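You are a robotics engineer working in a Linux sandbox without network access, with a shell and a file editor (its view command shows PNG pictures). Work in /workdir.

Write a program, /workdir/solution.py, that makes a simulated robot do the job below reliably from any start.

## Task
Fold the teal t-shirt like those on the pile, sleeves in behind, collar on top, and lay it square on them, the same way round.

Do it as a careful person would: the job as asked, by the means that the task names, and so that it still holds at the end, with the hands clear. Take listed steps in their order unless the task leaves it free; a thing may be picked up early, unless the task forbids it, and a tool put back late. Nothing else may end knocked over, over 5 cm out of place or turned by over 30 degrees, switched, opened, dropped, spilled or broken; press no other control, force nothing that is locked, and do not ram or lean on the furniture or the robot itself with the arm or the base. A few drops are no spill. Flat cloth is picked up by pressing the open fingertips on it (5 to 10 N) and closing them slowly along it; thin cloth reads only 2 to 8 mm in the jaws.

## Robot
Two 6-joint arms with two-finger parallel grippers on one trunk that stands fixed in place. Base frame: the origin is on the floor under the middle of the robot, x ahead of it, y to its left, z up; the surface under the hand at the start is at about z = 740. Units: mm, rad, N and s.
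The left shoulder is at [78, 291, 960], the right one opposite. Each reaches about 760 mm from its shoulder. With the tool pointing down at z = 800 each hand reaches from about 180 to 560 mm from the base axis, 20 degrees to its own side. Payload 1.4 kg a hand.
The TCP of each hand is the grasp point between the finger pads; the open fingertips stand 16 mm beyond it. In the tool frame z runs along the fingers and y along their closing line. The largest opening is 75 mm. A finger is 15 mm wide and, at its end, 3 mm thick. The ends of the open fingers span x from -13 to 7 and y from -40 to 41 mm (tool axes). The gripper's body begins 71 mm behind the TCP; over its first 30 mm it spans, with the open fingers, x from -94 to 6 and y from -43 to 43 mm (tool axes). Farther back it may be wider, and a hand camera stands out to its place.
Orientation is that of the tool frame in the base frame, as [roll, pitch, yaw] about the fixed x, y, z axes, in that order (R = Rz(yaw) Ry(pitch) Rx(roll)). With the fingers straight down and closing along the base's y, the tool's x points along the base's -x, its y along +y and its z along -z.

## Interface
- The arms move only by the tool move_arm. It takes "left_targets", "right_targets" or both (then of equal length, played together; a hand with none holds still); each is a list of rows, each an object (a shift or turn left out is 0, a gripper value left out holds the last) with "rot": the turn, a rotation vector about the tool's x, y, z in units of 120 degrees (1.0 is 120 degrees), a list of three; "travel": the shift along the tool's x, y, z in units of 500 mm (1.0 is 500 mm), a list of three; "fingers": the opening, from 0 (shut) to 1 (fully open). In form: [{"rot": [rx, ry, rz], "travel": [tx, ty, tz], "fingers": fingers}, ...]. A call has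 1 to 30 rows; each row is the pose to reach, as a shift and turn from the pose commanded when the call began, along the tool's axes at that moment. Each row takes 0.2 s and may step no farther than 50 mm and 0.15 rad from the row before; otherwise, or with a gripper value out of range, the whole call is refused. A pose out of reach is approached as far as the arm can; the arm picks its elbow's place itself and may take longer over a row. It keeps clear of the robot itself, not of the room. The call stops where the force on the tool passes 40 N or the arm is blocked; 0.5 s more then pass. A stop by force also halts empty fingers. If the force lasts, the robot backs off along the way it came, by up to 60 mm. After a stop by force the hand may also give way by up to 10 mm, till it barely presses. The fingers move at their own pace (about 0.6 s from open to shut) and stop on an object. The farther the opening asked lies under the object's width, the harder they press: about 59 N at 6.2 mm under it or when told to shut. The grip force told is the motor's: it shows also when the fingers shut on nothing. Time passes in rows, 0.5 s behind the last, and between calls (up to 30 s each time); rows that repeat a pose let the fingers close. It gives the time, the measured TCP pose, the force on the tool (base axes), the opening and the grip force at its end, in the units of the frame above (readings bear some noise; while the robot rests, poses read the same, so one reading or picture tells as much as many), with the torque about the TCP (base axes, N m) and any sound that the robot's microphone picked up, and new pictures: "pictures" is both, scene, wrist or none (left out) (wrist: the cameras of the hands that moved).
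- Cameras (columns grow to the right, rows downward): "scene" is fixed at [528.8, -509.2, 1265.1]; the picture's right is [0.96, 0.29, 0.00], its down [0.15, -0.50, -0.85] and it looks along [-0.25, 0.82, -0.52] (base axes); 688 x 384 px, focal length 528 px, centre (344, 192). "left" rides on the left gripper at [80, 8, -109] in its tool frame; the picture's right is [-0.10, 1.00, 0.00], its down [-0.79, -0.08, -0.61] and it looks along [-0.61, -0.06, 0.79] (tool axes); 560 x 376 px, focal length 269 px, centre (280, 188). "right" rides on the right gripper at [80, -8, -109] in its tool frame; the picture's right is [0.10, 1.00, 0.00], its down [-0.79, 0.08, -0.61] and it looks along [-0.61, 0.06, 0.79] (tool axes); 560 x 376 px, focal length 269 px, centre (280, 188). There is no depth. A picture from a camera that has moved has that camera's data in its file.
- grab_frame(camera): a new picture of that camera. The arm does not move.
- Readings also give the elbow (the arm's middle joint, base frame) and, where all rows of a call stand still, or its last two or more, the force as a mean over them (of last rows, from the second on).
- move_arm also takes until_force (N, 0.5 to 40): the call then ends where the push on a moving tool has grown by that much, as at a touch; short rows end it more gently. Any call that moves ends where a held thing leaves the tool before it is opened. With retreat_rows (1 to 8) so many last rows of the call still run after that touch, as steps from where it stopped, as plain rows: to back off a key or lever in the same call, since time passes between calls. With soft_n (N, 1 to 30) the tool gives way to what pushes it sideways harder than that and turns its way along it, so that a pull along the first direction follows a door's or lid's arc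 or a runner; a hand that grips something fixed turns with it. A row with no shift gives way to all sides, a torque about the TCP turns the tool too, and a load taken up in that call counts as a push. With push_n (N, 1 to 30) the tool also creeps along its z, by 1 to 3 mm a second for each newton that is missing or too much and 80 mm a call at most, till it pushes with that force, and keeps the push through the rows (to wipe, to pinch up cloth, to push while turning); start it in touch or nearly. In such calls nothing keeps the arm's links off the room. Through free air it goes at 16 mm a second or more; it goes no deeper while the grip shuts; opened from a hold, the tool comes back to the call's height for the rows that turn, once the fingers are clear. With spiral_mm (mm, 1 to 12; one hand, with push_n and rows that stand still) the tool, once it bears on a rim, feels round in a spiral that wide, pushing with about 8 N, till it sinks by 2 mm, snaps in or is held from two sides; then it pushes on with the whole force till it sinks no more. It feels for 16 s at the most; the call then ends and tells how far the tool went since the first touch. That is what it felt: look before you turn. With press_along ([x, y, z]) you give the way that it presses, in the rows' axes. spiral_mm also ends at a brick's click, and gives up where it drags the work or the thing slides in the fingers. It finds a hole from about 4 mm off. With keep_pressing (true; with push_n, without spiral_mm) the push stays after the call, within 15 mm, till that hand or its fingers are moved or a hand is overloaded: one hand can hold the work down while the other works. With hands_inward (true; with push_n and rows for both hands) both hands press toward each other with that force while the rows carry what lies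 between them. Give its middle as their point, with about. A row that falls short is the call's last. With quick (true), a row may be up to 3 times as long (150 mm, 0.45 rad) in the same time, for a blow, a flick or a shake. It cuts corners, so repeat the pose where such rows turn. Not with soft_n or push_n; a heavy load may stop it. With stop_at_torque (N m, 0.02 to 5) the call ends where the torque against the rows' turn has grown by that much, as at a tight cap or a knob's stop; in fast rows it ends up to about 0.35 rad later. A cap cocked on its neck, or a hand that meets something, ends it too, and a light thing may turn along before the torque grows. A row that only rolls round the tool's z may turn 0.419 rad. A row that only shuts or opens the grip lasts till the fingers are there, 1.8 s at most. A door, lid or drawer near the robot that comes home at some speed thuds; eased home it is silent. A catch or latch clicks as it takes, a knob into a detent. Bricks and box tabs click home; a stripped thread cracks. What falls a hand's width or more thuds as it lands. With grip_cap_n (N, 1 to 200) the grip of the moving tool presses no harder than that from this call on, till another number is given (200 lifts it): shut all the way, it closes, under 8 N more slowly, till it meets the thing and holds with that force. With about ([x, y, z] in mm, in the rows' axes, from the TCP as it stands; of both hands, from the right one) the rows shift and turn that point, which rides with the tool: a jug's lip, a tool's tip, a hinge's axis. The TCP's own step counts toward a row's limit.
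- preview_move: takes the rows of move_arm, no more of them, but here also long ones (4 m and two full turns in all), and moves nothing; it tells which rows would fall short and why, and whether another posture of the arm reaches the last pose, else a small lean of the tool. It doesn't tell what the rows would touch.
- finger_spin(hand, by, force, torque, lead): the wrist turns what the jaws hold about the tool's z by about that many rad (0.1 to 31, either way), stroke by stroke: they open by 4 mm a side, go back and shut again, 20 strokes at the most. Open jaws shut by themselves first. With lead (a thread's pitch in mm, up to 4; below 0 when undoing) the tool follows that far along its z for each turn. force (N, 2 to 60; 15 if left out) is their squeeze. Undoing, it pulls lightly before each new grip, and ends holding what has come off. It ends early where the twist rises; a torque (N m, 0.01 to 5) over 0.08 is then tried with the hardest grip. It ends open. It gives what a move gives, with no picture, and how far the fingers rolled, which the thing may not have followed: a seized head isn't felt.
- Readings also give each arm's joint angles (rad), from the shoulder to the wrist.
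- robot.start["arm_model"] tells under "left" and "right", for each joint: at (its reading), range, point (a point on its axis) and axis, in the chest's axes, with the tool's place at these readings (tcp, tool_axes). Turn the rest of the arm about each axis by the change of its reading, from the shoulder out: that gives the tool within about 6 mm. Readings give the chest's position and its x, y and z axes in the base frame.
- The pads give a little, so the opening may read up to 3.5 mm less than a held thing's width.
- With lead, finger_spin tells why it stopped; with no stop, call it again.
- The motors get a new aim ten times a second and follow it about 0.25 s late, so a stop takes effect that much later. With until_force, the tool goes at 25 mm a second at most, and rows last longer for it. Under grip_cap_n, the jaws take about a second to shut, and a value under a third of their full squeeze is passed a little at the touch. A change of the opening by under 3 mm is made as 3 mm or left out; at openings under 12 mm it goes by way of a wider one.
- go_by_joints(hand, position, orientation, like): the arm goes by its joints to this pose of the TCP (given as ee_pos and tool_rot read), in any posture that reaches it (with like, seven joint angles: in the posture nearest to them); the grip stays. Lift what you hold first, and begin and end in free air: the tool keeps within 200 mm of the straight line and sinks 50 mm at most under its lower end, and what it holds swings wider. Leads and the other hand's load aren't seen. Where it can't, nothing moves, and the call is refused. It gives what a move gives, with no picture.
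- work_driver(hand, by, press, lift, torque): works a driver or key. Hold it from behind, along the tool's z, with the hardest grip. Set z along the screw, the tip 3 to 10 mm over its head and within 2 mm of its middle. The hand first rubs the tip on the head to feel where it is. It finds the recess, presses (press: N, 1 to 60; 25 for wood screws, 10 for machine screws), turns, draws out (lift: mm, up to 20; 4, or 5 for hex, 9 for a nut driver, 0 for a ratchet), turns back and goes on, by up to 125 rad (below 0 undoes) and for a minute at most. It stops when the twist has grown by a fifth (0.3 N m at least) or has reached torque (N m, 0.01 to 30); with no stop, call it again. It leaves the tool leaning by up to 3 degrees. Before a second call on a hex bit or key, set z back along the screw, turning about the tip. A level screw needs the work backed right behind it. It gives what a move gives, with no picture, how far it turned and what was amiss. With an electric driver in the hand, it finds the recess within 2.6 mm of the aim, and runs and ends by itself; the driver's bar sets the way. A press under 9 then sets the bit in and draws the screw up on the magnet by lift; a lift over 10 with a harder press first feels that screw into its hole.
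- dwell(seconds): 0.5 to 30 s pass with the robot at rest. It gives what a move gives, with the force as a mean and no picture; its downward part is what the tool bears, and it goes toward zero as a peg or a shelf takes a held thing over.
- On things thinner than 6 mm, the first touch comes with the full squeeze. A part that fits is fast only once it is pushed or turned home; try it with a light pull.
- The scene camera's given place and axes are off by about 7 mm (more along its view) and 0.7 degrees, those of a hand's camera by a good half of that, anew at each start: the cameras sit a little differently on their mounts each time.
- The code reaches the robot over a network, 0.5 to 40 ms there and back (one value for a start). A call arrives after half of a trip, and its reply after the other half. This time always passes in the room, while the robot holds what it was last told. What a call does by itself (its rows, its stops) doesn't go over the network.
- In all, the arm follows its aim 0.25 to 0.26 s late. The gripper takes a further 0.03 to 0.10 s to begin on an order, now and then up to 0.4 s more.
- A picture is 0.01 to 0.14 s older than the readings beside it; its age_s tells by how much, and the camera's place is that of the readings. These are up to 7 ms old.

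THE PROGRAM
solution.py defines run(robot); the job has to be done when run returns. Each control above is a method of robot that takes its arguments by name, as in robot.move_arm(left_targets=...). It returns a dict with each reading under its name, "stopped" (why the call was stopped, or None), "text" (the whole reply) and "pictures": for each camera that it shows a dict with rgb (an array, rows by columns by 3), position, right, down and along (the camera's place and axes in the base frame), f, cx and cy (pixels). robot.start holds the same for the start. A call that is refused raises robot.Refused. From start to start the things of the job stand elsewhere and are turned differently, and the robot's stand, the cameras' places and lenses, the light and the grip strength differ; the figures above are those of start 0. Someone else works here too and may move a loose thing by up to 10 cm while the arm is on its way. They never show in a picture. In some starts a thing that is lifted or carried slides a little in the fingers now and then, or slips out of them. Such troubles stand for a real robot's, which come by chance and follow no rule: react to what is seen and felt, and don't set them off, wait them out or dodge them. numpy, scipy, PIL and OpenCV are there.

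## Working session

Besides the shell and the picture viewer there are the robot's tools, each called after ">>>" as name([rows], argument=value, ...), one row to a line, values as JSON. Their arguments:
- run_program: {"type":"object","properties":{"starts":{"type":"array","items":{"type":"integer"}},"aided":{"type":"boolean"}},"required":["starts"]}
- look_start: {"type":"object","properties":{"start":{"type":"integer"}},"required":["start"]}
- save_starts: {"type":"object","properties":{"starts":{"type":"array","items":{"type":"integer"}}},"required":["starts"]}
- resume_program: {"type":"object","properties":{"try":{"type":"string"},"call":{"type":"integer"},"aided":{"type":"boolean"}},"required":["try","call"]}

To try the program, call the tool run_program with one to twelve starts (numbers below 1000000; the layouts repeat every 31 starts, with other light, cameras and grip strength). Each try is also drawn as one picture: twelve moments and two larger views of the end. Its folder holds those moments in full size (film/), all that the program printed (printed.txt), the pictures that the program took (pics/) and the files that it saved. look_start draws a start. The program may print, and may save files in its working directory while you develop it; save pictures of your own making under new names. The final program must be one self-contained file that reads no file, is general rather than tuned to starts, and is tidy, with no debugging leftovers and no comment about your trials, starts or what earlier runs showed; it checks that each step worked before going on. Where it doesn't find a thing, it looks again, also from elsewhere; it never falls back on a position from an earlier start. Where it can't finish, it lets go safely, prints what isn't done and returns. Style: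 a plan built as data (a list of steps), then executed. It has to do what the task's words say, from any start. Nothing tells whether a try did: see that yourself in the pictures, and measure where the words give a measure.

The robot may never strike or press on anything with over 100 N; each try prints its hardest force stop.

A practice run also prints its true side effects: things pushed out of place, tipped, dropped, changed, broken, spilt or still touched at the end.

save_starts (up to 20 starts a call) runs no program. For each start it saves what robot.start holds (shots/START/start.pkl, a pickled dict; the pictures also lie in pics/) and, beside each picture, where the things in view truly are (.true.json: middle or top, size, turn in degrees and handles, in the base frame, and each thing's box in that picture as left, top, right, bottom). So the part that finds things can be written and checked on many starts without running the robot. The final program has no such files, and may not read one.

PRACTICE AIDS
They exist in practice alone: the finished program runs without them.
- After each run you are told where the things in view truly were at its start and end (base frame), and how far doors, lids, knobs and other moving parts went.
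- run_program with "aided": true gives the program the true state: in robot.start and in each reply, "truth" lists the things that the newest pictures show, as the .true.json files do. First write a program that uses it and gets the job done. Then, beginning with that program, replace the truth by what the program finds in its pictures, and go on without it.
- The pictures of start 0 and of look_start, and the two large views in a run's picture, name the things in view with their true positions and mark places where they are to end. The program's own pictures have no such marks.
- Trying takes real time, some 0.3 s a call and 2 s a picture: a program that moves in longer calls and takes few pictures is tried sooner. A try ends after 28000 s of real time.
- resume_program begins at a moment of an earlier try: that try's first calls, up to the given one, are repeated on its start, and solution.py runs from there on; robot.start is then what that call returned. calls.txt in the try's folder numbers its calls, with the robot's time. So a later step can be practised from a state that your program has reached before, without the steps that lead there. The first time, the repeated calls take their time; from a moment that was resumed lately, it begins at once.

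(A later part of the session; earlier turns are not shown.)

```bash
cd /workdir; python3 gw.py '058*' J; cp pics/m.png pics/mJ.png; python3 gw.py '058*' K; cp pics/m.png pics/mK.png; for s in 22 13 9 19 28 11 30; do echo == $s; grep -E 'PUSH|NOTE|FAILED|STEP [IJK]' runs/058_start$s/log.txt | sed -n '/STEP I/,$p' | cut -c1-230; done
```

```text
058_start3  ext  147, -87  340,-117  359,  88  154, 100 neck  371,  -9 top 787 fit  258, -19  3.0 | low   12,   1  -1 | pile 378,-13,4 home 461,-310,21
/workdir/runs/058_start9 none
058_start11 ext -108, -89  103, -84   97,  98 -110,  85 neck  107,   7 top 814 fit    4,   4  0.9 | low   11,   2   0 | pile 388,-18,2 home 281,-466,-17
058_start13 ext -110, -85  108, -76   93, 101 -120,  79 neck  109,  25 top 815 fit   -0,   6  3.5 | low    7,  -1   3 | pile 391,-20,-1 home 325,-325,10
058_start17 ext -104, -89  100, -90   95, 105 -112,  87 neck  107,   6 top 816 fit    5,   2 -1.5 | low   11,   2  -1 | pile 379,-21,4 home 329,-536,-26
058_start18 ext -106, -87  103, -88   92, 108 -111,  79 neck  109,   9 top 814 fit    5,   7  1.9 | low   11,   4  -1 | pile 387,-27,6 home 457,-308,-30
058_start19 ext -103, -76  110, -65   82, 128  -98,  87 neck  110,  32 top 832 fit    7,   9  3.8 | low   16,  -3   1 | pile 375,-7,1 home 480,-586,-12
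058_start22 ext -107, -83  103, -90  101, 101 -104,  90 neck  112,   8 top 810 fit    7,   3 -0.2 | low   18,   2   0 | pile 378,-17,2 home 498,-373,-26
058_start26 ext -107, -86  100, -99  107,  80 -115,  87 neck  111,  -8 top 816 fit    7,   8  3.0 | low   15,   6  -1 | pile 391,-50,12 home 497,-367,-19
058_start28 ext  -98, -87  106, -79   91, 107 -111,  74 neck  112,  11 top 818 fit    6,   5  3.1 | low   13,  -3   0 | pile 383,-17,2 home 454,-630,22
058_start29 ext -115, -77  100, -95   94,  95 -114,  79 neck  105,  10 top 815 fit   10,   0 -0.3 | low   12,   0  -2 | pile 380,-12,4 home 482,-442,-10
058_start30 ext -111, -84  105, -81   82, 112 -114,  82 neck  105,   7 top 817 fit    1,   4  2.7 | low    9,  -6  -1 | pile 381,9,-2 home 379,-407,-12
/workdir/runs/058_start3 none
/workdir/runs/058_start9 none
058_start11 ext -110, -94  102, -87   97,  92 -111,  80 neck  107,   3 top 814 fit   -2,   7 -4.8 | low    5,  52   8 | pile 364,-255,-21 home 281,-466,-17
058_start13 ext -112, -92  107, -83   95,  87 -123,  72 neck  107,  18 top 818 fit    2,   8  2.4 | low    7,  24   2 | pile 341,-321,11 home 325,-325,10
058_start17 ext -105, -92  100, -94   91, 101 -112,  84 neck  107,   2 top 817 fit    1,  -8 -1.8 | low    4,   5  -1 | pile 319,-540,-25 home 329,-536,-26
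058_start18 ext -106, -89  105, -88   92, 107 -113,  78 neck  109,   9 top 813 fit   12,   5  3.6 | low    5,   3   0 | pile 466,-315,-29 home 457,-308,-30
058_start19 ext -107, -83  110, -71  111,  87 -100,  80 neck  110,  33 top 828 fit    9,  10  5.2 | low   19,  14   8 | pile 497,-590,-12 home 480,-586,-12
058_start22 ext -110, -93  101,-103  101,  87 -103,  79 neck  112,  -5 top 810 fit    4, -10 -0.6 | low   13,   1   0 | pile 505,-381,-25 home 498,-373,-26
058_start26 ext -106, -87  101, -98  106,  82 -118,  85 neck  111,  -7 top 814 fit    7,  -2 -0.1 | low   11,  -1   0 | pile 507,-372,-18 home 497,-367,-19
058_start28 ext  -99, -94  105, -86   86,  98 -107,  73 neck  111,   3 top 818 fit    3,  31  2.7 | low    4,  86  10 | pile 421,-291,0 home 454,-630,22
058_start29 ext -113, -81  101, -99   93,  94 -115,  74 neck  107,   7 top 815 fit    6,  -1 -0.8 | low    9,  -4  -1 | pile 479,-439,-10 home 482,-442,-10
058_start30 ext -112, -80   97, -83   84, 109 -117,  86 neck  103,  11 top 815 fit    2,   1  1.7 | low   17,   1   5 | pile 374,-411,-20 home 379,-407,-12
== 22
STEP I bring the pile within reach of both hands
  PUSH [ 500.2 -371.5  -26.9] way 180 L 120 swing 14 -> [ 387.5 -331.1  -12.5] ['right'] [ 641.7 -417.3  745.   -26.9   28.     0. ] | truth 498,-373,-26 507,-368,-28
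  PUSH [ 385.7 -330.1  -16.9] way 90 L 160 swing 27 -> [ 394.6 -171.9   10.5] ['right'] [ 381.5 -457.4  745.  -106.9   -8.     0. ] | truth 384,-332,-16 398,-334,-18
  PUSH [ 394.8 -177.3   12.7] way 90 L 80 swing -10 -> [384.4 -98.1   2.4] ['right'] [ 397.7 -302.8  745.   -77.3   -8.     0. ] | truth 391,-180,13 409,-172,12
  PUSH [ 385.  -103.9    4. ] way 90 L 96 swing -4 -> [381.2  -7.9   0.5] ['right'] [ 386.6 -227.1  745.   -86.    -8.     0. ] | truth 381,-107,4 399,-103,4
STEP J lay the shirt on the pile
STEP K put the pile back in its place
  PUSH [383.  -12.8   2.4] way -90 L 160 swing 41 -> [ 444.2 -157.    43.6] ['right'] [328.7 101.  745.   92.4   0.    0. ] | truth 378,-17,2 396,-14,2
  PUSH [ 455.6 -154.5   42.2] way -90 L 117 swing -33 -> [ 506.  -258.3    9.6] ['right'] [417.4 -32.5 745.  132.2  -8.    0. ] | truth 449,-157,42 458,-150,41
  PUSH [ 512.6 -268.3   10.3] way 90 L 80 swing 14 -> [ 489.1 -192.    24. ] ['right'] [ 549.3 -386.7  745.   -79.7    0.     0. ] | truth 507,-263,10 525,-255,10
  PUSH [ 493.8 -205.1   25. ] way -90 L 74 swing -21 -> [ 511.9 -276.     3.7] ['right'] [478.9 -84.  745.  115.   -8.    0. ] | truth 488,-202,25 503,-201,24
  PUSH [ 514.4 -287.2    2.9] way -90 L 120 swing -26 -> [ 493.9 -404.4  -22.8] ['right'] [ 531.7 -170.1  745.    92.9   -8.     0. ] | truth 510,-280,3 529,-278,3
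  PUSH [ 490.1 -415.5  -24.3] way 90 L 44 swing -2 -> [ 508.8 -375.5  -25.9] ['right'] [ 433.  -524.6  745.  -114.3   -8.     0. ] | truth 493,-407,-24 505,-411,-24
== 13
STEP I bring the pile within reach of both hands
  PUSH [ 326.  -320.6    9.2] way 90 L 114 swing -29 -> [ 336.8 -208.   -20.1] ['right'] [ 314.7 -447.   745.   -80.8   -8.     0. ] | truth 325,-325,10 336,-313,7
  NOTE 64 ['stopped in row 16 (right hand): the force on the tool passed its limit at 40 N (the readings are from after the stop); the commanded pose is now the measured one']
  PUSH [ 338.1 -237.3  -12.6] way 90 L 80 swing -14 -> [ 364.7 -162.1  -26.3] ['right'] [ 279.  -350.1  747.5   77.4   35.     0. ] | truth 339,-237,-13 345,-245,-13
  NOTE 74 ['stopped in row 8 (right hand): the force on the tool passed its limit at 40 N (the readings are from after the stop); the commanded pose is now the measured one']
  PUSH [ 344.  -228.1  -16.9] way 90 L 80 swing -3 -> [ 369.5 -152.2  -20.3] ['right'] [ 300.4 -343.4  745.  -106.9   -8.     0. ] | truth 348,-226,-18 350,-236,-16
  PUSH [ 367.6 -147.4  -19.4] way 90 L 129 swing 20 -> [388.3 -21.2   0.7] ['right'] [ 355.2 -273.5  745.  -109.4   -8.     0. ] | truth 371,-147,-21 372,-155,-19
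STEP J lay the shirt on the pile
STEP K put the pile back in its place
  PUSH [388.6 -16.9   0.2] way -90 L 120 swing -26 -> [ 362.4 -133.   -25.6] ['left'] [429.5  99.2 747.  -89.8  35.    0. ] | truth 391,-20,-1 398,-21,2
  PUSH [ 357.1 -129.4  -33. ] way -90 L 199 swing 44 -> [ 321.  -319.6   11.4] ['left'] [ 384.2   -8.7  747.  -123.    35.     0. ] | truth 361,-132,-33 366,-127,-28
== 9
STEP I bring the pile within reach of both hands
  PUSH [ 501.2 -504.4   33.6] way 90 L 160 swing -21 -> [ 438.1 -358.3   13.1] ['right'] [ 548.8 -620.5  745.   -56.4   28.     0. ] | truth 498,-509,34 503,-504,31
  PUSH [ 434.4 -357.7   16.1] way 90 L 339 swing -15 -> [383.8 -23.9   1.1] ['right'] [ 460.4 -478.2  745.   -73.9   -8.     0. ] | truth 432,-358,16 446,-360,14
  NOTE 71 ['stopped in row 3 (right hand): the force on the tool passed its limit at 40 N (the readings are from after the stop); the commanded pose is now the measured one']
  FAILED the pile can't be seen
== 19
STEP I bring the pile within reach of both hands
  PUSH [ 480.  -583.3  -11.5] way 90 L 280 swing 36 -> [ 448.7 -309.7   24.5] ['right'] [ 462.2 -705.2  745.  -101.5   32.     0. ] | truth 480,-586,-12 490,-588,-14
  PUSH [ 442.3 -317.1   27.1] way 90 L 160 swing -21 -> [ 396.2 -164.8    6.5] ['right'] [ 476.3 -437.9  745.   -62.9   -8.     0. ] | truth 440,-315,27 453,-321,25
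  PUSH [ 399.8 -165.7    9.2] way 90 L 170 swing -10 -> [387.2   3.2  -0.7] ['right'] [ 408.4 -288.9  747.5   99.2   35.     0. ] | truth 396,-165,10 410,-164,7
STEP J lay the shirt on the pile
  NOTE 115 ['stopped in row 4 (right hand): the force on the tool passed its limit at 40 N (the readings are from after the stop); the commanded pose is now the measured one']
STEP K put the pile back in its place
  PUSH [391.9  -4.2   0.7] way -90 L 240 swing 21 -> [ 437.5 -238.5   21.3] ['left'] [374.  111.6 747.  -89.3  35.    0. ] | truth 375,-7,1 391,-10,2
  PUSH [ 435.6 -250.4   13.5] way -90 L 80 swing 3 -> [ 456.5 -327.6   16.9] ['right'] [ 400.5 -139.5  745.   103.5   -8.     0. ] | truth 418,-257,13 431,-236,19
  PUSH [ 435.2 -250.    14.1] way -90 L 120 swing 0 -> [ 464.3 -366.4   14.1] ['right'] [ 407.  -137.5  745.   104.1   -8.     0. ] | truth 418,-257,13 431,-236,19
  PUSH [ 489.4 -357.6   18. ] way -90 L 160 swing -27 -> [ 501.1 -515.7   -9.5] ['right'] [ 485.  -237.1  745.   108.    -8.     0. ] | truth 473,-366,17 485,-347,24
  PUSH [ 519.  -526.3   -7.6] way -90 L 64 swing -8 -> [ 506.2 -588.7  -15.6] ['right'] [ 540.5 -412.1  745.    82.4   -8.     0. ] | truth 501,-527,-8 522,-513,-1
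  FAILED the pile is out of the hands' reach
== 28
STEP I bring the pile within reach of both hands
  PUSH [ 455.9 -628.5   21.5] way 90 L 200 swing -17 -> [ 411.5 -434.3    4.3] ['right'] [ 468.9 -755.6  745.   -68.5   32.     0. ] | truth 454,-630,22 462,-621,19
  PUSH [ 412.8 -445.     6.6] way 90 L 427 swing -6 -> [386.7 -18.8   0.4] ['right'] [ 424.2 -567.5  745.   -83.4   -8.     0. ] | truth 411,-435,7 425,-440,5
STEP J lay the shirt on the pile
STEP K put the pile back in its place
  PUSH [384.2 -15.8   3.4] way -90 L 271 swing 0 -> [ 400.3 -286.1    3.4] ['left'] [377.3 100.  747.  -86.6  35.    0. ] | truth 383,-17,2 396,-20,2
  FAILED the shirt doesn't lie as it should
== 11
STEP I bring the pile within reach of both hands
  PUSH [ 282.8 -470.   -17.1] way 90 L 280 swing 0 -> [ 365.  -202.3  -17.1] ['right'] [ 246.6 -587.6  745.  -107.1   -8.     0. ] | truth 281,-466,-17 291,-465,-19
  PUSH [ 357.8 -201.   -15.5] way 90 L 80 swing 3 -> [ 376.9 -123.3  -12.1] ['right'] [ 332.8 -321.7  745.  -105.5   -8.     0. ] | truth 357,-201,-16 364,-205,-16
  PUSH [ 378.8 -121.9  -11.3] way 90 L 107 swing 13 -> [388.1 -15.3   1.4] ['right'] [ 377.  -247.   745.  -101.3   -8.     0. ] | truth 377,-124,-12 384,-131,-12
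STEP J lay the shirt on the pile
STEP K put the pile back in its place
  PUSH [389.  -14.8   2.5] way -90 L 240 swing -21 -> [ 356.5 -251.3  -18.1] ['left'] [400.5 101.8 747.  -87.5  35.    0. ] | truth 388,-18,2 399,-16,2
  PUSH [ 362.5 -248.3  -25.9] way -90 L 236 swing 11 -> [ 279.6 -468.8  -15.3] ['right'] [ 405.4 -140.2  745.    64.1   -8.     0. ] | truth 364,-255,-21 387,-208,-13
  PUSH [ 361.6 -247.7  -26.3] way -90 L 236 swing 11 -> [ 278.8 -468.5  -14.9] ['right'] [ 404.6 -139.6  745.    63.7   -8.     0. ] | truth 364,-255,-21 387,-208,-13
  PUSH [ 361.7 -247.6  -26.2] way -90 L 236 swing 11 -> [ 278.9 -468.5  -14.9] ['right'] [ 404.7 -139.5  745.    63.8   -8.     0. ] | truth 364,-255,-21 387,-208,-13
  PUSH [ 361.8 -247.8  -26. ] way -90 L 236 swing 11 -> [ 279.1 -468.6  -15. ] ['right'] [ 404.6 -139.7  745.    64.    -8.     0. ] | truth 364,-255,-21 387,-208,-13
  PUSH [ 361.6 -247.9  -26.1] way -90 L 236 swing 11 -> [ 279.  -468.6  -15. ] ['right'] [ 404.5 -139.7  745.    63.9   -8.     0. ] | truth 364,-255,-21 387,-208,-13
  PUSH [ 361.7 -247.6  -26.2] way -90 L 236 swing 11 -> [ 278.9 -468.5  -14.9] ['right'] [ 404.7 -139.4  745.    63.8   -8.     0. ] | truth 364,-255,-21 387,-208,-13
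  PUSH [ 361.9 -247.5  -26.2] way -90 L 236 swing 11 -> [ 278.9 -468.5  -14.9] ['right'] [ 405.  -139.4  745.    63.8   -8.     0. ] | truth 364,-255,-21 387,-208,-13
  FAILED the pile doesn't follow the hand
== 30
STEP I bring the pile within reach of both hands
  PUSH [ 380.6 -407.   -12.5] way 90 L 200 swing 17 -> [ 394.4 -208.3    4.6] ['right'] [ 370.  -530.7  745.  -102.5   -8.     0. ] | truth 379,-407,-12 389,-409,-15
  PUSH [ 389.6 -213.2    7.2] way 90 L 182 swing -9 -> [381.1 -31.4  -1.9] ['right'] [ 395.5 -336.4  745.   -82.8   -8.     0. ] | truth 389,-213,8 401,-207,6
  PUSH [379.2 -35.4   1.9] way 90 L 50 swing -5 -> [379.9  14.3  -3.5] ['right'] [ 362.4 -159.   747.5   91.9   35.     0. ] | truth 379,-35,2 389,-35,0
STEP J lay the shirt on the pile
  NOTE 116 ["left hand out of reach, approached as far as the arm can: row 1 (row 1: the arm can't take that pose from this posture; short by 0.0 mm and 0.07 rad)"]
STEP K put the pile back in its place
  PUSH [381.9   7.7  -2. ] way -90 L 160 swing 7 -> [ 385.8 -152.1    4.8] ['left'] [377.7 123.9 747.  -92.   35.    0. ] | truth 381,9,-2 390,3,-3
  NOTE 141 ['stopped in row 7 (left hand): the force on the tool passed its limit at 42 N (the readings are from after the stop); the commanded pose is now the measured one']
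  PUSH [385.6   8.4  -2.2] way -90 L 160 swing 7 -> [ 389.  -151.5    4.6] ['left'] [381.9 124.7 747.  -92.2  35.    0. ] | truth 381,9,-2 390,3,-3
  PUSH [ 391.7 -160.5    6. ] way -90 L 248 swing -18 -> [ 379.2 -407.   -11.8] ['right'] [393.4 -43.7 745.   96.   -8.    0. ] | truth 389,-161,4 402,-134,10
  NOTE 161 ['stopped in row 17 (right hand): the force on the tool passed its limit at 40 N (the readings are from after the stop); the commanded pose is now the measured one']
  PUSH [ 438.5 -311.3   11.1] way 90 L 120 swing -26 -> [ 442.1 -192.4  -14.6] ['right'] [ 421.8 -440.   745.   -78.9   -8.     0. ] | truth 436,-314,9 447,-284,17
  PUSH [ 445.1 -200.3  -21.5] way -90 L 217 swing 9 -> [ 381.1 -407.2  -12.8] ['right'] [480.4 -89.5 745.   68.5  -4.    0. ] | truth 446,-199,-21 461,-207,-14
```

View /workdir/pics/mJ.png

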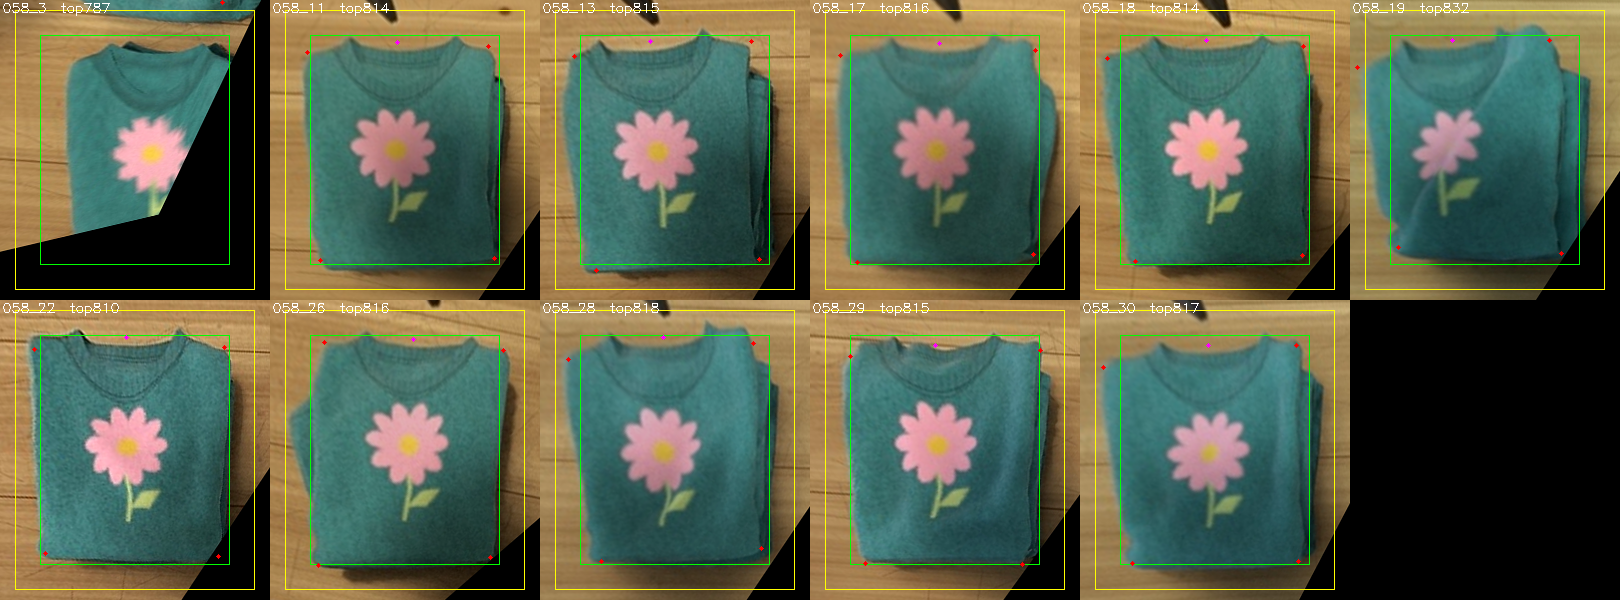

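```bash
cd /workdir; for s in 28 11 13 30 17 18 29 26; do echo == $s; sed -n '/STEP K/,$p' runs/058_start$s/log.txt | grep -A6 -E 'PUSH' | head -16 | cut -c1-200; done
```

```text
== 28
  PUSH [384.2 -15.8   3.4] way -90 L 271 swing 0 -> [ 400.3 -286.1    3.4] ['left'] [377.3 100.  747.  -86.6  35.    0. ] | truth 383,-17,2 396,-20,2
   c97 t237   | r 378,-478,1001,-10,15,-0 lag -2,2,1,0,-0,-0 F-5,4,-3 g74.8
   c98 t240   | l 380,100,861,-86,35,1 lag 2,-0,5,1,-0,1 F1,-1,3 g75.0
   c99 t242   | l 380,100,750,-86,35,1 lag 3,-0,4,1,-0,1 F1,-0,2 g75.0
   c100 t248   | l 401,-204,766,-87,37,1 lag 5,-9,21,0,2,1 F-6,9,4 g75.0
   c101 t249   | l 399,-187,768,-87,38,1 lag -1,-8,-1,-0,1,0 F5,-6,-1 g75.0
   c102 t251   | l 398,-184,936,-87,39,2 lag 0,1,1,0,0,0 F-7,9,-3 g75.0
== 11
  PUSH [389.  -14.8   2.5] way -90 L 240 swing -21 -> [ 356.5 -251.3  -18.1] ['left'] [400.5 101.8 747.  -87.5  35.    0. ] | truth 388,-18,2 399,-16,2
   c99 t237   | r 376,-480,1001,-10,15,-0 lag -3,0,1,0,0,-0 F-5,4,-4 g75.0
   c100 t240   | l 404,102,862,-87,35,1 lag 4,0,5,0,0,1 F2,-0,3 g75.0
   c101 t243   | l 404,103,751,-87,35,0 lag 3,1,4,0,-0,0 F-0,-0,1 g75.0
   c102 t248   | l 409,-175,768,-108,37,2 lag 9,-5,21,0,2,2 F1,0,3 g75.0
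   c103 t249   | l 415,-156,769,-108,37,2 lag -2,-4,-3,-0,1,-0 F8,-9,-2 g75.0
   c104 t250   | l 406,-147,926,-107,40,4 lag -0,2,-9,-0,-1,-0 F3,-3,0 g75.0
--
  PUSH [ 362.5 -248.3  -25.9] way -90 L 236 swing 11 -> [ 279.6 -468.8  -15.3] ['right'] [ 405.4 -140.2  745.    64.1   -8.     0. ] | truth 364,-255,-21 387,-208,-13
   c109 t262   | l 380,379,980,-20,16,-0 lag 0,-1,0,0,1,-0 F-2,-1,-2 g75.0
   c110 t265   | r 407,-140,860,64,-7,-0 lag 2,1,5,-0,1,-0 F0,-1,1 g75.0
   c111 t267   | r 408,-138,761,64,-7,-0 lag 3,2,16,-0,1,-0 F2,1,6 g75.0
   c112 t269   | r 407,-140,923,64,-8,0 lag -2,-1,-7,0,-1,0 F-4,-3,-3 g75.0
   c113 t270   | l 380,379,981,-20,16,-0 lag 0,-1,1,0,1,-0 F-2,0,-1 g75.0
   c114 t273 [K3]  | r 261,-203,1033,-27,11,3 lag 3,1,0,0,-0,1 F2,0,1 g75.0
--
== 13
  PUSH [388.6 -16.9   0.2] way -90 L 120 swing -26 -> [ 362.4 -133.   -25.6] ['left'] [429.5  99.2 747.  -89.8  35.    0. ] | truth 391,-20,-1 398,-21,2
   c116 t272   | r 379,-479,995,-10,15,1 lag -1,1,-4,0,0,1 F-6,3,-4 g74.8
   c117 t275   | l 430,98,858,-90,35,0 lag 1,-1,1,0,0,0 F-3,1,2 g74.8
   c118 t278   | l 431,97,749,-90,35,0 lag 2,-2,3,-0,-0,0 F-0,-1,2 g74.8
   c119 t282   | l 442,-63,747,-115,34,0 lag 3,5,1,0,-1,0 F-8,8,2 g75.1
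   c120 t283   | l 446,-48,745,-116,35,0 lag -6,-8,-7,-1,1,0 F6,-4,-2 g75.1
   c121 t284   | l 434,-43,900,-116,35,1 lag -3,0,-12,-1,-0,-1 F1,-1,-2 g74.8
--
  PUSH [ 357.1 -129.4  -33. ] way -90 L 199 swing 44 -> [ 321.  -319.6   11.4] ['left'] [ 384.2   -8.7  747.  -123.    35.     0. ] | truth 361,-132,-33 366,-127,-28
   c126 t298   | r 378,-478,998,-10,16,1 lag -2,1,-1,0,1,1 F-4,2,-3 g74.8
   c127 t302   | l 385,-9,861,-123,35,1 lag 1,-1,4,-0,-0,1 F0,0,3 g74.8
   c128 t305   | l 384,-10,751,-123,35,1 lag 0,-2,4,-0,-0,1 F0,0,2 g74.8
   c129 t311   | l 267,-240,769,-78,37,1 lag 6,-1,23,0,2,1 F1,-0,3 g74.8
   c130 t312   | l 257,-211,760,-79,36,1 lag -5,5,-14,-0,-1,-0 F1,-5,-2 g74.8
   c131 t313   | l 255,-207,917,-79,35,0 lag -2,3,-12,-0,-1,-0 F-1,5,-3 g74.8
== 30
  PUSH [381.9   7.7  -2. ] way -90 L 160 swing 7 -> [ 385.8 -152.1    4.8] ['left'] [377.7 123.9 747.  -92.   35.    0. ] | truth 381,9,-2 390,3,-3
   c138 t298   | r 377,-479,1000,-10,15,-0 lag -3,0,1,0,-0,-0 F-3,2,-2 g74.9
   c139 t301   | l 364,132,836,-92,35,0 lag -14,8,-21,0,-0,0 F1,0,2 g74.9
   c140 t303   | l 363,132,743,-91,35,-0 lag -14,8,-4,1,0,-0 F-6,6,19 g74.9
  NOTE 141 ['stopped in row 7 (left hand): the force on the tool passed its limit at 42 N (the readings are from after the stop); the commanded pose is now the measured one']
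   c141 t305   | l 362,134,743,-83,21,-1 lag 0,0,0,0,0,0 F2,1,5 g74.9
   c142 t306   | l 363,143,744,-84,25,-1 lag 3,-16,-3,-1,4,-0 F1,-0,0 g74.9
--
  PUSH [385.6   8.4  -2.2] way -90 L 160 swing 7 -> [ 389.  -151.5    4.6] ['left'] [381.9 124.7 747.  -92.2  35.    0. ] | truth 381,9,-2 390,3,-3
   c148 t320   | r 376,-479,1002,-10,15,-0 lag -4,1,2,0,-0,-0 F-4,3,-5 g74.9
   c149 t324   | l 387,122,860,-92,39,2 lag 5,-3,4,-0,4,2 F0,1,2 g74.9
   c150 t326   | l 388,113,751,-93,39,2 lag 7,-12,4,-0,4,2 F0,1,2 g74.9
   c151 t330   | l 378,-69,766,-85,39,1 lag 4,-7,20,0,4,1 F-2,5,6 g74.9
   c152 t331   | l 374,-53,774,-85,42,0 lag -2,-9,3,-0,3,-0 F6,-4,-1 g74.9
   c153 t332   | l 371,-53,948,-86,45,1 lag -3,1,4,-1,3,0 F-4,2,-1 g74.9
--
== 17
  PUSH [380.6 -19.    4.2] way -90 L 160 swing 0 -> [ 392.2 -178.6    4.2] ['left'] [372.2  96.7 747.  -85.8  35.    0. ] | truth 379,-21,4 390,-18,3
   c109 t266   | r 377,-479,999,-9,15,-0 lag -3,1,-0,1,0,-0 F-5,4,-4 g74.9
   c110 t269   | l 375,98,859,-85,35,1 lag 3,1,2,1,-0,1 F0,0,3 g75.1
   c111 t271   | l 376,97,751,-85,35,1 lag 4,0,4,0,-0,1 F-0,-0,2 g75.1
   c112 t275   | l 385,-81,747,-85,34,-0 lag -0,7,-0,0,-1,-0 F-4,6,1 g75.1
   c113 t276   | l 383,-56,745,-85,34,-0 lag -1,-1,-6,0,-1,-0 F4,-4,-3 g75.1
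   c114 t278   | l 381,-52,906,-85,33,-1 lag -2,4,-9,0,-1,-0 F-0,1,-3 g75.1
--
  PUSH [ 394.4 -179.5    1.6] way -90 L 365 swing -26 -> [ 324.3 -534.7  -23.9] ['right'] [404.6 -63.2 745.   91.6  -8.    0. ] | truth 392,-176,2 403,-170,1
   c119 t289   | l 381,376,981,-20,15,-0 lag 1,-4,1,0,0,-0 F-2,-2,-1 g75.1
   c120 t292   | r 407,-61,860,91,-7,-1 lag 3,2,6,-0,1,-1 F2,1,2 g74.9
   c121 t295   | r 408,-62,751,91,-7,-0 lag 4,2,6,-0,1,-0 F2,3,1 g74.9
   c123 t302   | r 376,-451,741,66,-7,0 lag 3,6,-4,0,1,0 F0,0,1 g74.9
   c124 t303   | r 388,-429,747,66,-7,-0 lag 2,-1,1,0,-0,-0 F-2,-0,0 g74.9
   c125 t305   | r 385,-428,910,66,-7,1 lag -2,1,-6,-0,-0,1 F-1,0,-1 g74.9
== 18
  PUSH [388.5 -22.1   6. ] way -90 L 120 swing 31 -> [ 431.8 -132.4   36.9] ['right'] [327.1  88.1 745.   96.   -4.    0. ] | truth 387,-27,6 398,-22,5
   c106 t241   | l 379,381,980,-21,15,0 lag -1,1,0,-1,0,0 F-2,-0,-2 g75.0
   c107 t244   | r 324,80,853,96,-3,-0 lag -0,-2,0,0,-0,1 F-2,-3,-1 g75.0
   c108 t246   | r 329,90,752,96,-3,-0 lag 1,3,8,0,1,-0 F-0,1,1 g75.0
   c109 t250   | r 335,-79,743,128,-7,-1 lag -3,12,-1,1,2,-1 F1,5,-2 g75.0
   c110 t251   | r 321,-59,748,128,-7,-1 lag -0,0,1,0,0,-0 F-2,-4,1 g75.0
   c111 t252   | r 320,-63,912,128,-7,0 lag -1,-2,-5,-0,0,1 F2,2,-2 g75.0
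--
  PUSH [ 440.9 -127.4   37.2] way -90 L 96 swing -29 -> [ 477.8 -214.9    8.4] ['right'] [416.7  -0.1 745.  127.2  -8.    0. ] | truth 438,-128,35 444,-127,34
   c116 t265   | l 380,381,981,-20,15,0 lag -0,1,1,-0,0,0 F-2,-1,-1 g75.0
   c117 t269   | r 420,1,860,127,-8,-1 lag 3,1,6,-0,0,-1 F1,1,2 g75.0
   c118 t271   | r 419,2,751,127,-8,-1 lag 2,3,7,-0,0,-1 F-1,-2,1 g75.0
   c119 t274   | r 524,-107,748,99,-7,-1 lag 2,11,4,1,1,-1 F1,2,-1 g75.0
   c120 t276   | r 523,-82,756,99,-7,-2 lag 3,1,4,0,1,-1 F5,3,0 g75.0
   c121 t277   | r 508,-92,911,100,-4,-6 lag -1,-0,-5,-0,-1,0 F-1,0,-2 g75.0
--
== 29
  PUSH [385.6 -11.3   4.2] way -90 L 200 swing 26 -> [ 443.6 -200.9   29.9] ['left'] [352.5 102.6 747.  -85.8  35.    0. ] | truth 380,-12,4 392,-11,2
   c99 t240   | r 377,-479,1002,-10,15,-0 lag -3,1,2,0,0,-0 F-5,4,-4 g74.5
   c100 t243   | l 356,104,861,-86,35,1 lag 4,1,6,0,-0,1 F2,1,3 g75.0
   c101 t245   | l 356,102,750,-86,35,0 lag 3,-1,4,0,-0,0 F0,1,2 g75.0
   c102 t250   | l 377,-128,748,-60,34,-0 lag -0,6,2,-0,-1,-0 F-4,4,2 g75.0
   c103 t251   | l 366,-110,749,-60,34,-0 lag 1,-4,-3,-0,0,-0 F3,-6,-2 g75.0
   c104 t252   | l 366,-109,909,-60,33,-1 lag -0,0,-9,0,-1,-0 F-1,2,-2 g75.0
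--
  PUSH [ 450.8 -199.6   27.9] way -90 L 246 swing -39 -> [ 484.9 -438.6  -11.6] ['right'] [423.8 -82.6 745.  117.9  -8.    0. ] | truth 444,-201,28 449,-198,26
   c109 t265   | l 380,380,981,-20,15,0 lag 0,1,1,0,0,0 F-2,-1,-2 g75.0
   c110 t269   | r 425,-80,858,118,-8,-0 lag 1,2,3,-0,0,-0 F0,-1,-0 g74.5
   c111 t272   | r 425,-81,750,118,-8,-1 lag 1,2,5,-0,0,-1 F-1,-2,2 g74.5
   c112 t277   | r 537,-345,752,79,-6,-1 lag 4,11,7,1,2,-1 F-8,2,1 g74.5
   c113 t278   | r 542,-322,761,79,-6,-1 lag 0,-2,4,0,0,-0 F-8,-2,0 g74.5
   c114 t279   | r 541,-324,925,79,-5,-6 lag -1,-1,-5,-0,-0,0 F-2,-1,-2 g74.5
== 26
  PUSH [395.2 -47.9  12.2] way -90 L 120 swing 31 -> [ 450.3 -152.9   43.1] ['right'] [322.3  55.  745.  102.2  -8.    0. ] | truth 391,-50,12 404,-41,11
   c114 t256   | l 379,380,979,-20,15,0 lag -1,0,-0,0,-0,0 F-3,-2,-1 g75.0
   c115 t259   | r 323,53,858,102,-8,0 lag 0,-2,3,-0,0,0 F-4,-6,-1 g74.6
   c116 t261   | r 323,57,751,102,-7,-0 lag 1,2,6,-0,1,-0 F2,3,1 g74.6
   c117 t265   | r 348,-114,743,133,-6,0 lag -4,7,-2,0,2,-0 F1,4,-1 g74.6
   c118 t266   | r 328,-100,744,133,-7,1 lag -3,-5,-4,0,0,1 F-1,-1,-1 g74.6
   c119 t267   | r 328,-102,909,133,-7,2 lag -1,-2,-5,0,0,1 F0,-1,-2 g74.6
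--
  PUSH [ 457.7 -155.1   39.3] way -90 L 123 swing -31 -> [ 506.4 -266.9    7.8] ['right'] [422.3 -34.2 745.  129.3  -8.    0. ] | truth 452,-152,41 459,-147,40
   c124 t280   | l 380,381,980,-20,15,0 lag -0,1,0,0,-0,0 F-1,-1,-2 g75.0
   c125 t284   | r 424,-34,861,129,-8,-1 lag 2,1,7,-0,0,-1 F2,3,2 g74.6
   c126 t286   | r 424,-32,752,129,-8,-1 lag 2,2,7,-0,0,-1 F1,-0,1 g74.6
   c127 t290   | r 542,-161,749,98,-7,-1 lag -0,9,4,1,1,-1 F-11,-4,1 g74.6
   c128 t291   | r 541,-137,758,98,-6,-1 lag 2,-1,4,-0,0,-0 F-2,-1,1 g74.6
   c129 t293   | r 520,-149,910,99,-5,-4 lag -1,-1,-8,-0,-0,1 F-3,-2,-1 g74.6
--
```

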